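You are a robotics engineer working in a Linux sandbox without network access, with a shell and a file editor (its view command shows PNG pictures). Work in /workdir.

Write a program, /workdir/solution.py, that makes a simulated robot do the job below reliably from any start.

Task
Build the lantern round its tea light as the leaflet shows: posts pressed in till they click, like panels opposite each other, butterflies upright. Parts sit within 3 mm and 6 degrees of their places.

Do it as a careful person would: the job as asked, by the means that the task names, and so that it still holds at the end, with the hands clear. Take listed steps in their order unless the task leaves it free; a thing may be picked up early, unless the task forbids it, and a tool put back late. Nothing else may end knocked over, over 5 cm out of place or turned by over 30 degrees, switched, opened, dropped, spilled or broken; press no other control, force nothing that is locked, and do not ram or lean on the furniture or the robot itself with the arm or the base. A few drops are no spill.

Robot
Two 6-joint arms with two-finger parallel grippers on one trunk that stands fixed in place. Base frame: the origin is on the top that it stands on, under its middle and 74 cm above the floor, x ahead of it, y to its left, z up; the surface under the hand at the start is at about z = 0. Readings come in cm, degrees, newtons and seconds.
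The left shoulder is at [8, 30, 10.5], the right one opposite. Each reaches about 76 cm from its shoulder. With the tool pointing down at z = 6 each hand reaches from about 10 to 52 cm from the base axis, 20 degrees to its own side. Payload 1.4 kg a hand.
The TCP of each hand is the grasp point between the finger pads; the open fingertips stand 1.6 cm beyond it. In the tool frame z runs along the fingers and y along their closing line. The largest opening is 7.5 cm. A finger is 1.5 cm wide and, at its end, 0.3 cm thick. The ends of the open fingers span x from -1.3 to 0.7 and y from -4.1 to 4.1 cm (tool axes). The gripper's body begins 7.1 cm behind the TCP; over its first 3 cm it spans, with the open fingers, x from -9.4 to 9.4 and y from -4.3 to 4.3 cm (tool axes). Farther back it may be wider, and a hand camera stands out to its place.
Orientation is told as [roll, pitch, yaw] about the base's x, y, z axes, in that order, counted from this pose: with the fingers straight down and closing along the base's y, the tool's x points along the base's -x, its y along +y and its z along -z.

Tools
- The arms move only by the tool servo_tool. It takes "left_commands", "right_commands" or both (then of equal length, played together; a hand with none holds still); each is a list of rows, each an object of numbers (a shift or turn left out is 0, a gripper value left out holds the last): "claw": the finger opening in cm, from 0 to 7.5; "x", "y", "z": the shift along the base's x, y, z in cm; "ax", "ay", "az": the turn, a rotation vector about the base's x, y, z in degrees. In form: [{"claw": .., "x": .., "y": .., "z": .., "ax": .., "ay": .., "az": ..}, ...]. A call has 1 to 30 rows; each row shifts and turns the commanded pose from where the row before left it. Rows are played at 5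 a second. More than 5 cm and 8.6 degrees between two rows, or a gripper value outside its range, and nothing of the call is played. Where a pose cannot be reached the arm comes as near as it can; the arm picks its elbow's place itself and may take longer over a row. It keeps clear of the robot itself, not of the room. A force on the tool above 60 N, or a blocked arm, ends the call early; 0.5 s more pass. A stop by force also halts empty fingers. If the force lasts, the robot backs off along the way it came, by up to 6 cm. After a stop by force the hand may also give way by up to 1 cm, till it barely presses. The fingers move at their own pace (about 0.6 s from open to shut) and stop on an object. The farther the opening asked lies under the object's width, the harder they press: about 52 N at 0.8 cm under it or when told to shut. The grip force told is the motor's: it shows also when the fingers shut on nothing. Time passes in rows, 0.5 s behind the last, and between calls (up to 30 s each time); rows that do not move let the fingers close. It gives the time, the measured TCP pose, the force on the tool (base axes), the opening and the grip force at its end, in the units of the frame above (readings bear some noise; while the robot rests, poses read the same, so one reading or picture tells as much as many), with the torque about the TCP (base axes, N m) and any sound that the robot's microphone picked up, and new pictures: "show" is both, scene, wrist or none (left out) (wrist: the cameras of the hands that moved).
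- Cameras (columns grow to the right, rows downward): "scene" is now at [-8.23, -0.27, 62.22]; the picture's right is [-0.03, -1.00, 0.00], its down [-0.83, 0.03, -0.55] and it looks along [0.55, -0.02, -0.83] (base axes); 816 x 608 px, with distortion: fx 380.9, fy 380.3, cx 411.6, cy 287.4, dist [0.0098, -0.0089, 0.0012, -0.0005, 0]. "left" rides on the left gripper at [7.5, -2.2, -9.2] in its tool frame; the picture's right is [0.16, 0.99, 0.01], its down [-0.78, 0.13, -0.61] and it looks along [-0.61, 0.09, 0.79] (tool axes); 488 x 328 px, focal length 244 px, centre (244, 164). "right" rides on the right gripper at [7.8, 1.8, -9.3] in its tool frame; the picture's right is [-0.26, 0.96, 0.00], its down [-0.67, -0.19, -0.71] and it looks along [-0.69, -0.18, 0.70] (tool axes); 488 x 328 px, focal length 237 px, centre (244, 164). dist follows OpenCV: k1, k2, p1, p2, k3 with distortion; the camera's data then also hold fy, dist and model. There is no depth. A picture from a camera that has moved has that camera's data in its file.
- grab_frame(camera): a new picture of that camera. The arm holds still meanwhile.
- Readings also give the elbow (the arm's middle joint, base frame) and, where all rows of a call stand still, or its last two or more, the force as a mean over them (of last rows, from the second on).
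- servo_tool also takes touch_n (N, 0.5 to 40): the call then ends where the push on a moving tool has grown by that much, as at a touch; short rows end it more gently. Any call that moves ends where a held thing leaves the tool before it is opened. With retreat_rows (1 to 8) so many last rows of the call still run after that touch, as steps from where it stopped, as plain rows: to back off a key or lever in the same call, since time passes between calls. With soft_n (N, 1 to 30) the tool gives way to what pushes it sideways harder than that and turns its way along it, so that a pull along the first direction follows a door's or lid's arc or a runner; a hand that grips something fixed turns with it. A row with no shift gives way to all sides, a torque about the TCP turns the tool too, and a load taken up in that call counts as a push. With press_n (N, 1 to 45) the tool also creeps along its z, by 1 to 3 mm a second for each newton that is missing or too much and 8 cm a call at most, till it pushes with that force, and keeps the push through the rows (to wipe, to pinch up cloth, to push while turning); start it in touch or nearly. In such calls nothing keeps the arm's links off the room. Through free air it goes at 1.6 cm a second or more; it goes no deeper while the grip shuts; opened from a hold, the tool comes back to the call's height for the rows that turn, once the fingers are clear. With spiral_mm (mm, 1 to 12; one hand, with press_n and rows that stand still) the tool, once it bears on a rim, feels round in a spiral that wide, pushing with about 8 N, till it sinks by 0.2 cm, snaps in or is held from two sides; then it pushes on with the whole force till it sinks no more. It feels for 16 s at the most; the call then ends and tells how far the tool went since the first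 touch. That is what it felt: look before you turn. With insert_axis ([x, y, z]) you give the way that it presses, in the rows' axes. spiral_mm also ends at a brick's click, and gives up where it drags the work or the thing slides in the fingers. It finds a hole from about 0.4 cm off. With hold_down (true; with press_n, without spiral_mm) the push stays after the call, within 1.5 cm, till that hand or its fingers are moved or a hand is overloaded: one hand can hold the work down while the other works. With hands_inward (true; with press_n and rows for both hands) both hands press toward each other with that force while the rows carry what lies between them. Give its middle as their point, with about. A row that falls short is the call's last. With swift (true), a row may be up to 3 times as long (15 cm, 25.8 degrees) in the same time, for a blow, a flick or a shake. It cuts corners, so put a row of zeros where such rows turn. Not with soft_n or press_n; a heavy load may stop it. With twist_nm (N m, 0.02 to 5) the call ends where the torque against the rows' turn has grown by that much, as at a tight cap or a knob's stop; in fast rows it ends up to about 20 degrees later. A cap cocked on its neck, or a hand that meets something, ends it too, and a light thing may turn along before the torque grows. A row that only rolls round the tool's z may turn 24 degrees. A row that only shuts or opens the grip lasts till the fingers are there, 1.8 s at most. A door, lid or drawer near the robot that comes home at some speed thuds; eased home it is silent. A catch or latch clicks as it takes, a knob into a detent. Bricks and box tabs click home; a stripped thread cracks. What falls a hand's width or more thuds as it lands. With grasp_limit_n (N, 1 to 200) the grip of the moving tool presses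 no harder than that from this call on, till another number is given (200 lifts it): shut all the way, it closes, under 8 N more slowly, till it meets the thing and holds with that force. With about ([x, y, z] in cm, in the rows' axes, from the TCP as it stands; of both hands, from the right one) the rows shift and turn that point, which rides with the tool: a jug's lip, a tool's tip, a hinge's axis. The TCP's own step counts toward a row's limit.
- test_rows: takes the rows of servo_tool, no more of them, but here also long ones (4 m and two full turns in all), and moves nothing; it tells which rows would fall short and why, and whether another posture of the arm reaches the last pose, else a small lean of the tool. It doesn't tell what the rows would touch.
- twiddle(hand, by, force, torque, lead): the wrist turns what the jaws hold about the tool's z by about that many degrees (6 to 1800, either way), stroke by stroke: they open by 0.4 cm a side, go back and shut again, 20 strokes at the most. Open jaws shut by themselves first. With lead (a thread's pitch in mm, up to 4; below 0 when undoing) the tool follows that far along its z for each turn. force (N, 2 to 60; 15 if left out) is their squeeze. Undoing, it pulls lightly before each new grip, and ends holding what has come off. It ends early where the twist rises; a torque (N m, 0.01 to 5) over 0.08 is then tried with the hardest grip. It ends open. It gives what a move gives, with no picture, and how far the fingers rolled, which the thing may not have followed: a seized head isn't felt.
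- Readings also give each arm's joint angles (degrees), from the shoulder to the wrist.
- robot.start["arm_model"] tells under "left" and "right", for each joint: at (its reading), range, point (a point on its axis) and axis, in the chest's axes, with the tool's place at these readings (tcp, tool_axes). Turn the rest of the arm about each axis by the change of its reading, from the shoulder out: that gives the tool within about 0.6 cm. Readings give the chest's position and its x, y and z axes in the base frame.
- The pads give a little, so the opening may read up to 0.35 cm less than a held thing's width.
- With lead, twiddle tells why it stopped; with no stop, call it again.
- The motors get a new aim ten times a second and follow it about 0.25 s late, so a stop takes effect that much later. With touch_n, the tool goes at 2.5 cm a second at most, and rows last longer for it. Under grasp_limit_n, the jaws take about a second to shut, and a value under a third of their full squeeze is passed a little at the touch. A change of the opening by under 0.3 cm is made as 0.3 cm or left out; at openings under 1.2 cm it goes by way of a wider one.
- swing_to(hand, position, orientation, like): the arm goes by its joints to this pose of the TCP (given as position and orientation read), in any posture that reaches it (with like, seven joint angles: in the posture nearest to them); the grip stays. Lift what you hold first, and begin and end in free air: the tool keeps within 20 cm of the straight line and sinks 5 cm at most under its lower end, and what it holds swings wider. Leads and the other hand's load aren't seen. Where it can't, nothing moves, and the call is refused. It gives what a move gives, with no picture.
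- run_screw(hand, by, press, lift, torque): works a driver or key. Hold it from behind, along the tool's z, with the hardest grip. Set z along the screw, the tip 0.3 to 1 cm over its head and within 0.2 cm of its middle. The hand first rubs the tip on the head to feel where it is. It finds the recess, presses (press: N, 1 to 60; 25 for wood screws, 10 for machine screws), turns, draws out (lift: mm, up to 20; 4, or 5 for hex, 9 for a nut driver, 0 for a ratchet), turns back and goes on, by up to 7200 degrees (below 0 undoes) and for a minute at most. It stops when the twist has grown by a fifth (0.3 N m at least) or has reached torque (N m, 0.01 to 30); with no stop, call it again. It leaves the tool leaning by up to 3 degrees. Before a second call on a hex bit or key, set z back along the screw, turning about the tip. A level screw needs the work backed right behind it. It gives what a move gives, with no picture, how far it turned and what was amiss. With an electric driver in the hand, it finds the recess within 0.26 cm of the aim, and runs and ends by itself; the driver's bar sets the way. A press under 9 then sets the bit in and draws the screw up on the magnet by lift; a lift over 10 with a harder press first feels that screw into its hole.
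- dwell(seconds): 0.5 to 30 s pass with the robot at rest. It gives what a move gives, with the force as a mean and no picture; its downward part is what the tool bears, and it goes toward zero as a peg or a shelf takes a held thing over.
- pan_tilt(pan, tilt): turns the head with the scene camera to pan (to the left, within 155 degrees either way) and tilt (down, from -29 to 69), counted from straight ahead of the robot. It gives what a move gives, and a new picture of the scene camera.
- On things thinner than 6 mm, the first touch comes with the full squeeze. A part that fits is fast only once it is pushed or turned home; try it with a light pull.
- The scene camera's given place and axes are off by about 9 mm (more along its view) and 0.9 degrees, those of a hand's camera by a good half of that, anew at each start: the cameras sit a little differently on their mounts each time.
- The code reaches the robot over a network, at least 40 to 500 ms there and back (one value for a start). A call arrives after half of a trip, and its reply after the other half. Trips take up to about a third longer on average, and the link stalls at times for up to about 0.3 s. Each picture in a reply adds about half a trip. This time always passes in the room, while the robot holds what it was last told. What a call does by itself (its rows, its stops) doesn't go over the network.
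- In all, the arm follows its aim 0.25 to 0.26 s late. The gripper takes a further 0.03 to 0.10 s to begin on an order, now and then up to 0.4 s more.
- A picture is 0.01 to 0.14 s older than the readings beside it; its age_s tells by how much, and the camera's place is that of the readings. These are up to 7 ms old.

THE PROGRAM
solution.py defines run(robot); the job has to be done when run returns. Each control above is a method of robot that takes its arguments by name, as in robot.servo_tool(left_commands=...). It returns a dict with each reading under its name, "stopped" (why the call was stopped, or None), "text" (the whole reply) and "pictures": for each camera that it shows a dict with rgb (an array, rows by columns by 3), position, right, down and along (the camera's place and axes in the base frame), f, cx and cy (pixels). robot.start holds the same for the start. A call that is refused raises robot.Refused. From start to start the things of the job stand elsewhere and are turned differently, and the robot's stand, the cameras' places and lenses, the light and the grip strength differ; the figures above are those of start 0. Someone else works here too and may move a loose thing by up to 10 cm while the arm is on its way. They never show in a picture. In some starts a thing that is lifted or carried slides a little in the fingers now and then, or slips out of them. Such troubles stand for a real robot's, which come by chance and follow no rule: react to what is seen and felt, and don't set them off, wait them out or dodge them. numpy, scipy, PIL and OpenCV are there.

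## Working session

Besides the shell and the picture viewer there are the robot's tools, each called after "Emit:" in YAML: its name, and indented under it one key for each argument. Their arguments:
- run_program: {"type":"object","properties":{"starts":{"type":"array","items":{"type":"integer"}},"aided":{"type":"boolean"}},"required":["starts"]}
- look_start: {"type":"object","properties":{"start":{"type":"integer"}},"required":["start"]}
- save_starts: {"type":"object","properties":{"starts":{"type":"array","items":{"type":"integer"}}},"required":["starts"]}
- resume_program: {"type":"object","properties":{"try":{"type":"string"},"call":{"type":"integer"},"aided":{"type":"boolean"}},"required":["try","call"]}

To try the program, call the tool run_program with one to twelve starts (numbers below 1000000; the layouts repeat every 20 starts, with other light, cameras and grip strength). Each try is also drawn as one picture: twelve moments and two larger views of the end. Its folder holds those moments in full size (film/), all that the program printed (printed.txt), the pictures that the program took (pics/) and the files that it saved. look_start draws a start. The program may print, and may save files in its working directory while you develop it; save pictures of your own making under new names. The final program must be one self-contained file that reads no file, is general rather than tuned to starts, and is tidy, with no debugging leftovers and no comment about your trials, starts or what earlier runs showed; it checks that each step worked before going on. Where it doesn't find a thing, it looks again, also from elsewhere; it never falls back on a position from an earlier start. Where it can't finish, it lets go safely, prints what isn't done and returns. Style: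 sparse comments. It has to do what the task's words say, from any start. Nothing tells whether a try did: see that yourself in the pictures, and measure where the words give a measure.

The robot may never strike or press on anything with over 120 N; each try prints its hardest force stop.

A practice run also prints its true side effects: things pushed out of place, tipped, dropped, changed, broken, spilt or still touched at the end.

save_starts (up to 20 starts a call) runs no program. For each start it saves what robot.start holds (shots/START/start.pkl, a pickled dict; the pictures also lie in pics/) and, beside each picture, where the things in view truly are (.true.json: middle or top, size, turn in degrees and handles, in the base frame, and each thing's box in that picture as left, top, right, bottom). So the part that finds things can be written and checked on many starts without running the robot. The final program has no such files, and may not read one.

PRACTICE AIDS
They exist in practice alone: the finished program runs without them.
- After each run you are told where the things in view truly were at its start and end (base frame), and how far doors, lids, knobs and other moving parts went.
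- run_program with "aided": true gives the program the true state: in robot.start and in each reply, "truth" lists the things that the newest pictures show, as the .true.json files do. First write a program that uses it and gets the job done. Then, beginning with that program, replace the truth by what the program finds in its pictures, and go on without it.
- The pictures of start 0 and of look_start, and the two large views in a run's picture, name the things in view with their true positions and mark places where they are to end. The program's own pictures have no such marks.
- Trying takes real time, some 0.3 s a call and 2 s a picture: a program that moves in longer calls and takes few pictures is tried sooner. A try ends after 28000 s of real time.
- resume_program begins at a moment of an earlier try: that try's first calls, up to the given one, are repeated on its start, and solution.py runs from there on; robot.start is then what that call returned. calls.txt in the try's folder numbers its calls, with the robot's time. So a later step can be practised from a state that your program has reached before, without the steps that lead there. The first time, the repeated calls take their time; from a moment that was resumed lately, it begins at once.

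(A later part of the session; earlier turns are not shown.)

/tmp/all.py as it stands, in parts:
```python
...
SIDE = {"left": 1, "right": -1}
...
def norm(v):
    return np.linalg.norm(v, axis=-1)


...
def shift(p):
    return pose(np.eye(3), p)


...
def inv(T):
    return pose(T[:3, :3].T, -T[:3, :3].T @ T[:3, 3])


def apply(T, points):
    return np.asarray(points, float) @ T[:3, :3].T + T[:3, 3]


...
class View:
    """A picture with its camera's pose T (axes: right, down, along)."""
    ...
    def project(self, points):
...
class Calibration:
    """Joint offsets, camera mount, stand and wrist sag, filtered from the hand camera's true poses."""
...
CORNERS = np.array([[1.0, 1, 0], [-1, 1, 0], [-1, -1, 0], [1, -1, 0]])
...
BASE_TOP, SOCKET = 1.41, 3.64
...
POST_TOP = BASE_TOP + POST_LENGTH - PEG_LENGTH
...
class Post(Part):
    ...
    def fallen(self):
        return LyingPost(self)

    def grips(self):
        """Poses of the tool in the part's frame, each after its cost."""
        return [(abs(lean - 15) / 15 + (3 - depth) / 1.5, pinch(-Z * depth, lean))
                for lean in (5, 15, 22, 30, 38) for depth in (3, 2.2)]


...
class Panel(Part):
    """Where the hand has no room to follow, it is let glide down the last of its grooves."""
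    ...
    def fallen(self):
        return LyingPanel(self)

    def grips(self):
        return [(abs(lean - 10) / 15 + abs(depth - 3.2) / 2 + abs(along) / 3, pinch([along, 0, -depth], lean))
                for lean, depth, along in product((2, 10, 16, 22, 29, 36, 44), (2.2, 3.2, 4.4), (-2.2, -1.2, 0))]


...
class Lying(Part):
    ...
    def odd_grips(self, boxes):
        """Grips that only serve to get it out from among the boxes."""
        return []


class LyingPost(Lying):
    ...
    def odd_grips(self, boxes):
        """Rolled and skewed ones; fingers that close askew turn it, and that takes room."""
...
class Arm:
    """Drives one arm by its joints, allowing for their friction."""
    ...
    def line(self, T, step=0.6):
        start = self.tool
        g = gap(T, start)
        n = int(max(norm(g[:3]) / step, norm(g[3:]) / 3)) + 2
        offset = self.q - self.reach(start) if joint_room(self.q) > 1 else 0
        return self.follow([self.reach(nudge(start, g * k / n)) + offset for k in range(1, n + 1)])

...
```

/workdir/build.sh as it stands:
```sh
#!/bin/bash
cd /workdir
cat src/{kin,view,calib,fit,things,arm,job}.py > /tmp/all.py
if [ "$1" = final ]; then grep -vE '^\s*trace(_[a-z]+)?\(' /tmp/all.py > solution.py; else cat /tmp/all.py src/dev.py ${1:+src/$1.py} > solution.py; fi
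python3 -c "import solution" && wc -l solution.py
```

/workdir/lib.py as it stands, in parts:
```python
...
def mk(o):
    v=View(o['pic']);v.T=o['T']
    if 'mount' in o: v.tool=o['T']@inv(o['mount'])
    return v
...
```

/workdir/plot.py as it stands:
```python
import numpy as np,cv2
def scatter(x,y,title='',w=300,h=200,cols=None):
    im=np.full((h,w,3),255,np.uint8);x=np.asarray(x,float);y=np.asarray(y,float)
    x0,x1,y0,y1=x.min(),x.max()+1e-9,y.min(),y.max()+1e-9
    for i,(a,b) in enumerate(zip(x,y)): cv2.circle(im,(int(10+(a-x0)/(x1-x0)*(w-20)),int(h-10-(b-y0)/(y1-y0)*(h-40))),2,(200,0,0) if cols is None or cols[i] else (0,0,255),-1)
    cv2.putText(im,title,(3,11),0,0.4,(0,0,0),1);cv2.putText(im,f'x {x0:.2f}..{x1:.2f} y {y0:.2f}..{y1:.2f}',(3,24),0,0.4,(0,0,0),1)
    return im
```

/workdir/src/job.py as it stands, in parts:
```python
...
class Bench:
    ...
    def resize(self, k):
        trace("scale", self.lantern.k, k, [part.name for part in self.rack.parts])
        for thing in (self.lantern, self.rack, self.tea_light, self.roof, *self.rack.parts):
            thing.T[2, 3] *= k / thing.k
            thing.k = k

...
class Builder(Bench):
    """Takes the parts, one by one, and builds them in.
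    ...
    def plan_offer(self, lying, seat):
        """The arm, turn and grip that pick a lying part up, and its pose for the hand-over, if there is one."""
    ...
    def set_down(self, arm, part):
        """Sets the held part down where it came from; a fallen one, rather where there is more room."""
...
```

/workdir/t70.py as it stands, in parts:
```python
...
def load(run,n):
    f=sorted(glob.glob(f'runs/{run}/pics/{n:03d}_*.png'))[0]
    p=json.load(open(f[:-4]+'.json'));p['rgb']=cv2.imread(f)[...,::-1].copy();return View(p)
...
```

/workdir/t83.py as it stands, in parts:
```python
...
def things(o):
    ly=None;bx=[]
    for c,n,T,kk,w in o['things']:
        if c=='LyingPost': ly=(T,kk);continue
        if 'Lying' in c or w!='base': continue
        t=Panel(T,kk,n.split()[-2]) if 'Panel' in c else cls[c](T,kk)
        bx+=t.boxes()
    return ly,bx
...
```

```bash
cd /workdir && cat > t88.py <<'E'
from lib import *
cls={c.__name__:c for c in (Leaflet,Lantern,Rack,Post,TeaLight,Roof)}
class Done(Exception): pass
ims=[];rng=np.random.default_rng(0)
for d in sorted(glob.glob('runs/037_*')+['runs/038_start126']+glob.glob('runs/036_*'))[:12]:
    L=pickle.load(open(d+'/log.pkl','rb'));b=Builder.__new__(Builder);b.things=[];b.first_view=mk(L[0]);b.arms=[]
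    for c,n,T,kk,w in L[30]['things']:
        if 'Lying' not in c: b.things.append(Panel(T,kk,n.split()[-2]) if 'Panel' in c else cls[c](T,kk))
    for hand in SIDE:
        a=Arm.__new__(Arm);a.hand,a.side=hand,SIDE[hand];m=[o['mount'] for o in L if 'mount' in o][0]
        a.model,a.refused,a.opening,a.claw,a.load=Calibration(a.side,m),[],1.3,0,np.zeros((0,3));a.q=a.parked
        def tr(*x): raise Done
        a.travel=tr;b.arms.append(a)
    im=b.first_view.rgb[...,::-1].copy();n=0;t=time.time()
    for a in b.arms:
        b.busy=a
        for i in range(8):
            ly=(Post(shift([0,0,99]),1) if i<6 else Panel(shift([0,0,99]),1,'teal')).fallen()
            g=ly.odd_grips([]) if i<3 else ly.grips();b.hold=inv(g[rng.integers(len(g))][1])
            try: b.set_down(a,ly)
            except Done: pass
            if ly.T[2,3]>50: n+=1;continue
            p=b.first_view.project(apply(ly.T,[[4.8,0,0],[-4.8,0,0]])).astype(int).tolist();cv2.line(im,p[0],p[1],(0,0,255) if a.side>0 else (255,0,0),2)
    print(d[5:],'no place',n,'of 16',round((time.time()-t)/16,2));ims.append(cv2.resize(im[100:480,180:660],(330,260)))
cv2.imwrite('v/a.png',np.vstack([np.hstack(ims[i:i+4]) for i in range(0,12,4)]))
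E
python3 t88.py
```

```text
036_start136 no place 0 of 16 0.6
036_start140 no place 0 of 16 0.53
036_start141 no place 0 of 16 0.54
036_start142 no place 0 of 16 0.56
036_start145 no place 0 of 16 0.58
036_start147 no place 0 of 16 0.62
037_start123 no place 0 of 16 0.6
037_start124 no place 0 of 16 0.58
037_start129 no place 0 of 16 0.6
037_start134 no place 0 of 16 0.57
037_start135 no place 0 of 16 0.57
037_start147 no place 0 of 16 0.62
```

View /workdir/v/a.png

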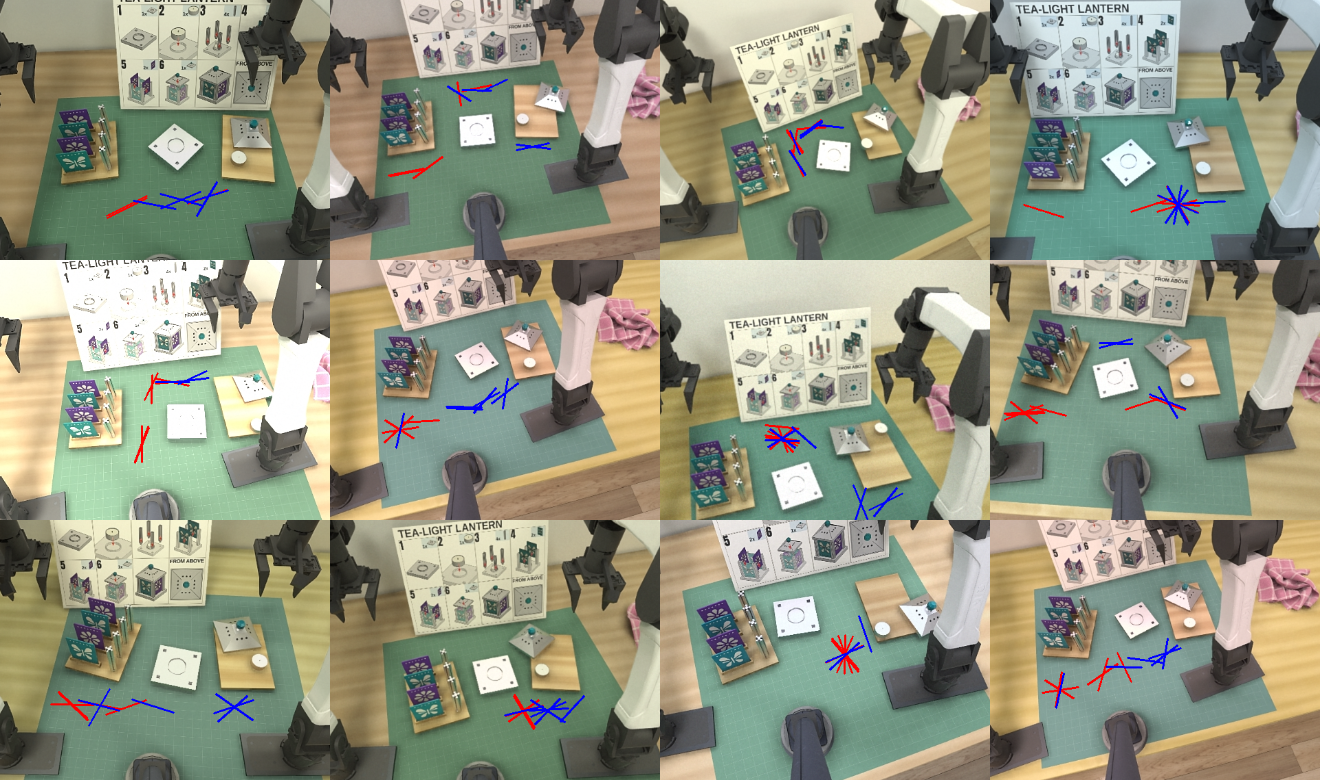

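```bash
cd /workdir && cat > t89.py <<'E'
from lib import *
from multiprocessing import Pool
cls={c.__name__:c for c in (Leaflet,Lantern,Rack,Post,TeaLight,Roof)}
class Done(Exception): pass
def one(d):
    rng=np.random.default_rng(0)
    L=pickle.load(open(d+'/log.pkl','rb'));b=Builder.__new__(Builder);b.things=[];b.first_view=mk(L[0]);b.arms=[];b.held=None
    for c,n,T,kk,w in L[30]['things']:
        if 'Lying' in c: continue
        t=Panel(T,kk,n.split()[-2]) if 'Panel' in c else cls[c](T,kk)
        if c=='Lantern': b.lantern=t
        if c=='Rack': b.rack=t
        (b.things if n==w else b.things[-1].parts).append(t)
    for hand in SIDE:
        os_=[o for o in L if o.get('hand')==hand]
        if not os_: return d+' one arm'
        a=Arm.__new__(Arm);a.hand,a.side=hand,SIDE[hand];a.lens=View(os_[0]['pic'])
        a.model,a.refused,a.opening,a.claw,a.load,a.offers=Calibration(a.side,os_[0]['mount']),[],1.3,0,np.zeros((0,3)),None;a.q=a.parked
        def tr(*x): raise Done
        a.travel=tr;b.arms.append(a)
    o=d[5:];t=time.time();seat=shift((CORNERS[2]*SOCKET+Z*POST_TOP));b.lantern.parts=[p for p in b.lantern.parts if norm((inv(b.lantern.T)@p.T-seat)[:3,3])>1]
    for a in b.arms:
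        b.busy=a;o+=' '+a.hand[0]+':'
        for i in range(4):
            ly=Post(shift([0,0,99]),1).fallen()
            g=ly.odd_grips([]) if i<2 else ly.grips();G=g[rng.integers(len(g)//2)*2+i%2][1];arm=a;o+=' '
            for n in range(3):
                b.hold=inv(G);b.busy=arm
                try: b.set_down(arm,ly,*([seat] if len(sys.argv)>1 else []))
                except Done: pass
                try: arm,turn,G,st=b.plan_offer(ly,seat)
                except Failed: o+='X';break
                o+='-' if st is None else '+'
                if st is not None: break
    return o+f' {(time.time()-t)/8:.1f}s'
if __name__=='__main__':
    with Pool(6) as p: print('\n'.join(p.map(one,sorted(glob.glob('runs/037_*')+['runs/038_start126']+glob.glob('runs/036_*')))))
E
nproc; OMP_NUM_THREADS=1 OPENBLAS_NUM_THREADS=1 timeout 550 python3 t89.py
```

```text
2multiprocessing.pool.RemoteTraceback: 
"""
Traceback (most recent call last):
  File "/workdir/t89.py", line 31, in one
    try: arm,turn,G,st=b.plan_offer(ly,seat)
                       ~~~~~~~~~~~~^^^^^^^^^
  File "<string>", line 2106, in plan_offer
  File "<string>", line 1805, in plan
  File "<string>", line 1783, in facing
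  File "<string>", line 1487, in hampered
  File "<string>", line 1483, in beyond
AttributeError: 'Arm' object has no attribute 'lead'. Did you mean: 'load'?
"""

The above exception was the direct cause of the following exception:

Traceback (most recent call last):
  File "/workdir/t89.py", line 37, in <module>
    with Pool(6) as p: print('\n'.join(p.map(one,sorted(glob.glob('runs/037_*')+['runs/038_start126']+glob.glob('runs/036_*')))))
                                       ~~~~~^^^^^^^^^^^^^^^^^^^^^^^^^^^^^^^^^^^^^^^^^^^^^^^^^^^^^^^^^^^^^^^^^^^^^^^^^^^^^^^^^^^
AttributeError: 'Arm' object has no attribute 'lead'
```

```bash
cd /workdir && sed -i 's/a.travel=tr;/a.travel=tr;a.lead=np.zeros((2,6));/; s/Pool(6)/Pool(2)/' t89.py && OMP_NUM_THREADS=1 OPENBLAS_NUM_THREADS=1 timeout 570 python3 t89.py
```

```text
036_start136 l: + + + + r: + + + + 4.1s
036_start140 l: + + + + r: + + + + 3.4s
runs/036_start141 one arm
036_start142 l: + + + + r: + + + + 3.7s
runs/036_start145 one arm
runs/036_start147 one arm
037_start123 l: + + + + r: + + + + 4.0s
037_start124 l: + + + + r: + + + + 3.4s
037_start129 l: + + + + r: + + + + 3.2s
037_start134 l: + + + + r: + + + + 3.7s
037_start135 l: + + + + r: + + + + 4.7s
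037_start147 l: + + + + r: + + + + 3.5s
038_start126 l: + + + + r: + + + + 3.7s
```

```bash
cd /workdir && rm -rf src_v11b && cp -r src src_v11b && ./build.sh drop3
```

```text
2399 solution.py
```

Emit:
run_program:
  starts: [135,147,126,123]

```text
start 135: the program ran to its end; ended at 1428 s after 702 calls; force stops 0; side effects: none; picture: runs/039_start135/film.png
truly, at the start (base frame, cm): square lantern base middle [28.2, -2.7, 0.3], turned -92.0 degrees; teal butterfly panel middle [18.0, 12.5, 4.5], turned -78.0 degrees; purple flower panel middle [21.9, 13.4, 4.5], turned -78.0 degrees; teal butterfly panel middle [25.8, 14.2, 4.5], turned -78.0 degrees; purple flower panel middle [29.7, 15.0, 4.5], turned -78.0 degrees; white wax tea light middle [19.9, -21.6, 1.2], turned 4.0 degrees; lantern roof middle [22.1, -33.4, 2.8], turned 17.0 degrees; grooved post middle [19.2, 5.8, 4.5], turned 175.0 degrees; grooved post middle [23.1, 6.6, 4.5], turned -68.0 degrees; grooved post middle [27.0, 7.5, 4.5], turned 50.0 degrees; grooved post middle [30.9, 8.3, 4.5], turned 174.0 degrees; roof board middle [26.7, -25.4, -0.1], turned -87.0 degrees; lantern leaflet middle [50.1, -9.0, 12.5], turned -86.0 degrees; panel rack middle [24.1, 11.5, 0.5], turned -78.0 degrees; pink napkin middle [34.0, -57.8, 0.9], its own corners [[30.6, -61.2, -0.6], [24.7, -55.7, -0.6], [29.2, -47.2, -0.6], [45.9, -65.3, -0.6]], 32% lying open
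truly, at the end (base frame, cm): square lantern base middle [28.2, -2.8, 0.3], turned -91.0 degrees; teal butterfly panel middle [18.0, 12.5, 4.5], turned -78.0 degrees; purple flower panel middle [21.9, 13.4, 4.5], turned -78.0 degrees; teal butterfly panel middle [25.8, 14.2, 4.5], turned -78.0 degrees; purple flower panel middle [29.7, 15.0, 4.5], turned -78.0 degrees; white wax tea light middle [28.1, -2.8, 1.5], turned -41.0 degrees; lantern roof middle [22.1, -33.4, 2.8], turned 17.0 degrees; grooved post middle [31.8, 0.8, 4.6], turned -91.0 degrees; grooved post middle [31.7, -6.4, 4.6], turned -2.0 degrees; grooved post middle [24.5, -6.3, 4.6], turned -1.0 degrees; grooved post middle [24.6, 0.9, 4.6], turned -92.0 degrees; pink napkin middle [34.0, -57.8, 0.9], its own corners [[30.6, -61.2, -0.6], [24.7, -55.7, -0.6], [29.2, -47.2, -0.6], [45.9, -65.3, -0.6]], 32% lying open; roof board middle [26.7, -25.4, -0.1], turned -87.0 degrees; panel rack middle [24.1, 11.5, 0.5], turned -78.0 degrees; lantern leaflet middle [50.2, -9.0, 12.5], turned -86.0 degrees

start 147: the program ran to its end; ended at 1346 s after 713 calls; force stops 0; side effects: none; picture: runs/039_start147/film.png
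truly, at the start (base frame, cm): square lantern base middle [30.5, -13.5, 0.6], turned 11.0 degrees; teal butterfly panel middle [29.1, 10.3, 4.7], turned -114.0 degrees; purple flower panel middle [32.7, 8.7, 4.7], turned -114.0 degrees; teal butterfly panel middle [36.2, 7.1, 4.7], turned -114.0 degrees; purple flower panel middle [39.8, 5.5, 4.7], turned -114.0 degrees; white wax tea light middle [23.4, -27.6, 1.4], turned -126.0 degrees; lantern roof middle [34.0, -30.5, 3.3], turned -141.0 degrees; grooved post middle [26.2, 4.2, 4.7], turned 130.0 degrees; grooved post middle [29.8, 2.6, 4.7], turned -154.0 degrees; grooved post middle [33.3, 1.1, 4.7], turned -83.0 degrees; grooved post middle [36.9, -0.5, 4.7], turned 36.0 degrees; roof board middle [29.0, -29.6, 0.2], turned -99.0 degrees; lantern leaflet middle [58.2, -15.1, 12.1], turned -92.0 degrees; panel rack middle [33.4, 6.0, 0.8], turned -114.0 degrees; pink napkin middle [26.6, -64.2, 1.2], its own corners [[22.4, -66.7, -0.3], [18.0, -60.0, -0.3], [24.4, -52.8, -0.3], [36.3, -74.3, -0.3]], 32% lying open
truly, at the end (base frame, cm): square lantern base middle [30.5, -13.5, 0.6], turned 11.0 degrees; teal butterfly panel middle [29.1, 10.3, 4.7], turned -114.0 degrees; purple flower panel middle [32.7, 8.7, 4.7], turned -114.0 degrees; teal butterfly panel middle [36.3, 7.1, 4.7], turned -114.0 degrees; purple flower panel middle [39.9, 5.5, 4.7], turned -114.0 degrees; white wax tea light middle [30.5, -13.6, 1.8], turned -101.0 degrees; lantern roof middle [34.0, -30.5, 3.3], turned -141.0 degrees; grooved post middle [34.7, -16.3, 4.8], turned 12.0 degrees; grooved post middle [27.7, -17.7, 4.8], turned 101.0 degrees; grooved post middle [26.3, -10.7, 4.8], turned -79.0 degrees; grooved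 post middle [33.3, -9.3, 4.8], turned -79.0 degrees; roof board middle [29.0, -29.6, 0.2], turned -99.0 degrees; pink napkin middle [26.6, -64.2, 1.2], its own corners [[22.4, -66.7, -0.3], [18.0, -60.0, -0.3], [24.4, -52.8, -0.3], [36.3, -74.3, -0.3]], 32% lying open; panel rack middle [33.4, 6.0, 0.8], turned -114.0 degrees; lantern leaflet middle [58.2, -15.1, 12.1], turned -92.0 degrees

start 126: the program ran to its end; ended at 1576 s after 789 calls; force stops 0; side effects: none; picture: runs/039_start126/film.png
truly, at the start (base frame, cm): square lantern base middle [22.6, -3.8, 0.0], turned -51.0 degrees; teal butterfly panel middle [22.6, 16.2, 4.1], turned -103.0 degrees; purple flower panel middle [26.4, 15.3, 4.1], turned -103.0 degrees; teal butterfly panel middle [30.4, 14.3, 4.1], turned -103.0 degrees; purple flower panel middle [33.8, 13.5, 4.1], turned -103.0 degrees; white wax tea light middle [15.8, -15.4, 0.9], turned 29.0 degrees; lantern roof middle [25.7, -18.8, 2.7], turned 25.0 degrees; grooved post middle [21.1, 9.7, 4.1], turned 86.0 degrees; grooved post middle [24.8, 8.8, 4.1], turned 93.0 degrees; grooved post middle [28.6, 7.9, 4.1], turned 140.0 degrees; grooved post middle [32.4, 7.0, 4.1], turned 82.0 degrees; roof board middle [22.7, -18.8, -0.4], turned -87.0 degrees; lantern leaflet middle [48.2, -16.4, 11.8], turned -97.0 degrees; panel rack middle [27.8, 12.7, 0.2], turned -103.0 degrees; pink napkin middle [15.8, -55.1, 0.7], its own corners [[11.4, -57.2, -0.8], [7.7, -50.1, -0.8], [14.7, -43.6, -0.8], [24.6, -66.1, -0.8]], 32% lying open
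truly, at the end (base frame, cm): square lantern base middle [22.7, -3.9, 0.0], turned -50.0 degrees; teal butterfly panel middle [22.6, 16.2, 4.1], turned -103.0 degrees; purple flower panel middle [26.4, 15.3, 4.1], turned -103.0 degrees; teal butterfly panel middle [30.4, 14.3, 4.1], turned -103.0 degrees; purple flower panel middle [33.7, 13.5, 4.1], turned -103.0 degrees; white wax tea light middle [22.8, -4.0, 1.2], turned 4.0 degrees; lantern roof middle [25.7, -18.8, 2.7], turned 25.0 degrees; grooved post middle [27.7, -4.3, 4.2], turned 130.0 degrees; grooved post middle [22.3, -8.9, 4.2], turned 130.0 degrees; grooved post middle [23.1, 1.1, 4.2], turned -140.0 degrees; grooved post middle [17.7, -3.5, 4.2], turned 131.0 degrees; pink napkin middle [15.8, -55.1, 0.7], its own corners [[11.4, -57.2, -0.8], [7.7, -50.1, -0.8], [14.7, -43.6, -0.8], [24.6, -66.1, -0.8]], 32% lying open; roof board middle [22.7, -18.8, -0.4], turned -87.0 degrees; panel rack middle [27.8, 12.7, 0.2], turned -103.0 degrees; lantern leaflet middle [48.2, -16.4, 11.8], turned -97.0 degrees

start 123: the program ran to its end; ended at 1771 s after 816 calls; force stops 0; side effects: none; picture: runs/039_start123/film.png
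truly, at the start (base frame, cm): square lantern base middle [22.8, -1.1, 0.4], turned 16.0 degrees; teal butterfly panel middle [18.6, 18.3, 4.6], turned -78.0 degrees; purple flower panel middle [22.6, 19.1, 4.6], turned -78.0 degrees; teal butterfly panel middle [26.5, 19.9, 4.6], turned -78.0 degrees; purple flower panel middle [30.5, 20.7, 4.6], turned -78.0 degrees; white wax tea light middle [38.5, -26.0, 1.2], turned 57.0 degrees; lantern roof middle [35.7, -16.4, 3.1], turned 5.0 degrees; grooved post middle [19.8, 11.4, 4.6], turned -148.0 degrees; grooved post middle [23.7, 12.3, 4.6], turned -155.0 degrees; grooved post middle [27.7, 13.1, 4.6], turned 179.0 degrees; grooved post middle [31.7, 13.9, 4.6], turned 11.0 degrees; roof board middle [31.8, -22.4, -0.1], turned -80.0 degrees; panel rack middle [24.8, 17.2, 0.5], turned -78.0 degrees; pink napkin middle [44.2, -53.1, 1.0], its own corners [[41.1, -56.9, -0.5], [34.7, -52.1, -0.5], [38.2, -43.2, -0.5], [56.8, -59.1, -0.5]], 32% lying open; lantern leaflet middle [56.1, -4.5, 12.3], turned -82.0 degrees
truly, at the end (base frame, cm): square lantern base middle [22.8, -1.1, 0.4], turned 15.0 degrees; teal butterfly panel middle [18.9, 18.5, 4.6], turned -77.0 degrees; purple flower panel middle [22.8, 19.4, 4.6], turned -77.0 degrees; teal butterfly panel middle [26.7, 20.3, 4.6], turned -77.0 degrees; purple flower panel middle [30.6, 21.2, 4.6], turned -77.0 degrees; white wax tea light middle [22.8, -1.2, 1.6], turned 107.0 degrees; lantern roof middle [35.7, -16.4, 3.1], turned 5.0 degrees; grooved post middle [27.3, -3.7, 4.7], turned -75.0 degrees; grooved post middle [25.4, 3.4, 4.7], turned -75.0 degrees; grooved post middle [18.3, 1.5, 4.7], turned -76.0 degrees; grooved post middle [20.2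, -5.6, 4.7], turned -75.0 degrees; pink napkin middle [44.2, -53.1, 1.0], its own corners [[41.1, -56.9, -0.5], [34.7, -52.1, -0.5], [38.2, -43.2, -0.5], [56.8, -59.1, -0.5]], 32% lying open; roof board middle [31.8, -22.4, -0.1], turned -80.0 degrees; panel rack middle [25.0, 17.5, 0.5], turned -77.0 degrees
```

```bash
cd /workdir && ./build.sh final && python3 lint.py && cp solution.py final_v11.py && grep -nE "trace|pickle|open\(|import |truth" solution.py; awk 'length>120' solution.py | wc -l; for d in runs/*; do n=${d##*start}; n=${n%%[!0-9]*}; if [ -n "$n" ] && [ $((n%20)) -ge 18 ]; then echo "$d: $(ls $d | tr '\n' ' ') | $(tail -2 $d/printed.txt 2>/dev/null | cut -c1-150)"; fi; done; ls shots | tr '\n' ' '; ls shots/19 shots/39 shots/18 2>&1
```

```text
2306 solution.py
never read [('run', 2292), ('_', 494)]
unused in plausible {'T', 'hiding'}
unused in odd_grips {'boxes'}
default never passed __init__ k
7:import re
8:from contextlib import suppress
9:from functools import lru_cache
10:from itertools import islice, product
12:import cv2
13:import numpy as np
14:from scipy.spatial.transform import Rotation
0
runs/018_start39: calls.txt film film.png log.pkl out.txt pics printed.txt push.pkl solution.py  | The lantern is built.
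0 1 10 11 12 127 129 13 14 15 16 17 19 2 20 21 22 23 24 25 26 27 28 29 3 30 31 32 33 34 35 36 37 39 4 40 41 42 43 44 45 46 47 48 49 5 50 51 52 53 54 55 56 57 6 7 8 9 ls: cannot access 'shots/18': No such file or directory
shots/19:
pics
start.pkl

shots/39:
pics
start.pkl
```

```bash
cd /workdir && sed -n 1,40p solution.py; grep -n "#" solution.py
```

```text
"""Builds the tea-light lantern: tea light, four posts, two teal panels, two purple panels, roof.

The cutting mat's grid tells where each camera truly is, and edge models of the parts are fitted to the pictures.
Lengths are in cm and angles in degrees; poses are 4 x 4 matrices, with z = 0 on the mat.
"""

import re
from contextlib import suppress
from functools import lru_cache
from itertools import islice, product

import cv2
import numpy as np
from scipy.spatial.transform import Rotation

# ---------------------------------------------------------------- geometry

X, Y, Z = np.eye(3)
DOWN = np.diag([-1.0, 1.0, -1.0])
SIDE = {"left": 1, "right": -1}
LOW = np.array([-148.0, -88, 23, -88, 2, -118])
HIGH = np.array([173.0, 118, 175, 88, 178, 118])
LINKS = np.array([[2, 0, 0], [0, 0, 26.4], [-6, 0, 24.5], [0, 0, 7.4], [0, 0, 0], [4.4, 0, 16.63]])


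def first(option):
    return option[0]


def norm(v):
    return np.linalg.norm(v, axis=-1)


def unit(v):
    v = np.asarray(v, float)
    return v / np.maximum(norm(v), 1e-12)[..., None]


def wrap(a, period=360.0):
    return (a + period / 2) % period - period / 2
16:# ---------------------------------------------------------------- geometry
160:# ---------------------------------------------------------------- pictures
281:    # Unlike grain, a line goes on to either side.
361:# ---------------------------------------------------------------- where an arm truly is
524:# ---------------------------------------------------------------- fitting edge models
651:# ---------------------------------------------------------------- the things of the kit
1222:# ---------------------------------------------------------------- moving an arm
1507:# ---------------------------------------------------------------- knowing the bench
1737:# ---------------------------------------------------------------- building
1870:            # Near the base the post mirrors it, and its tip does not stand out.
```

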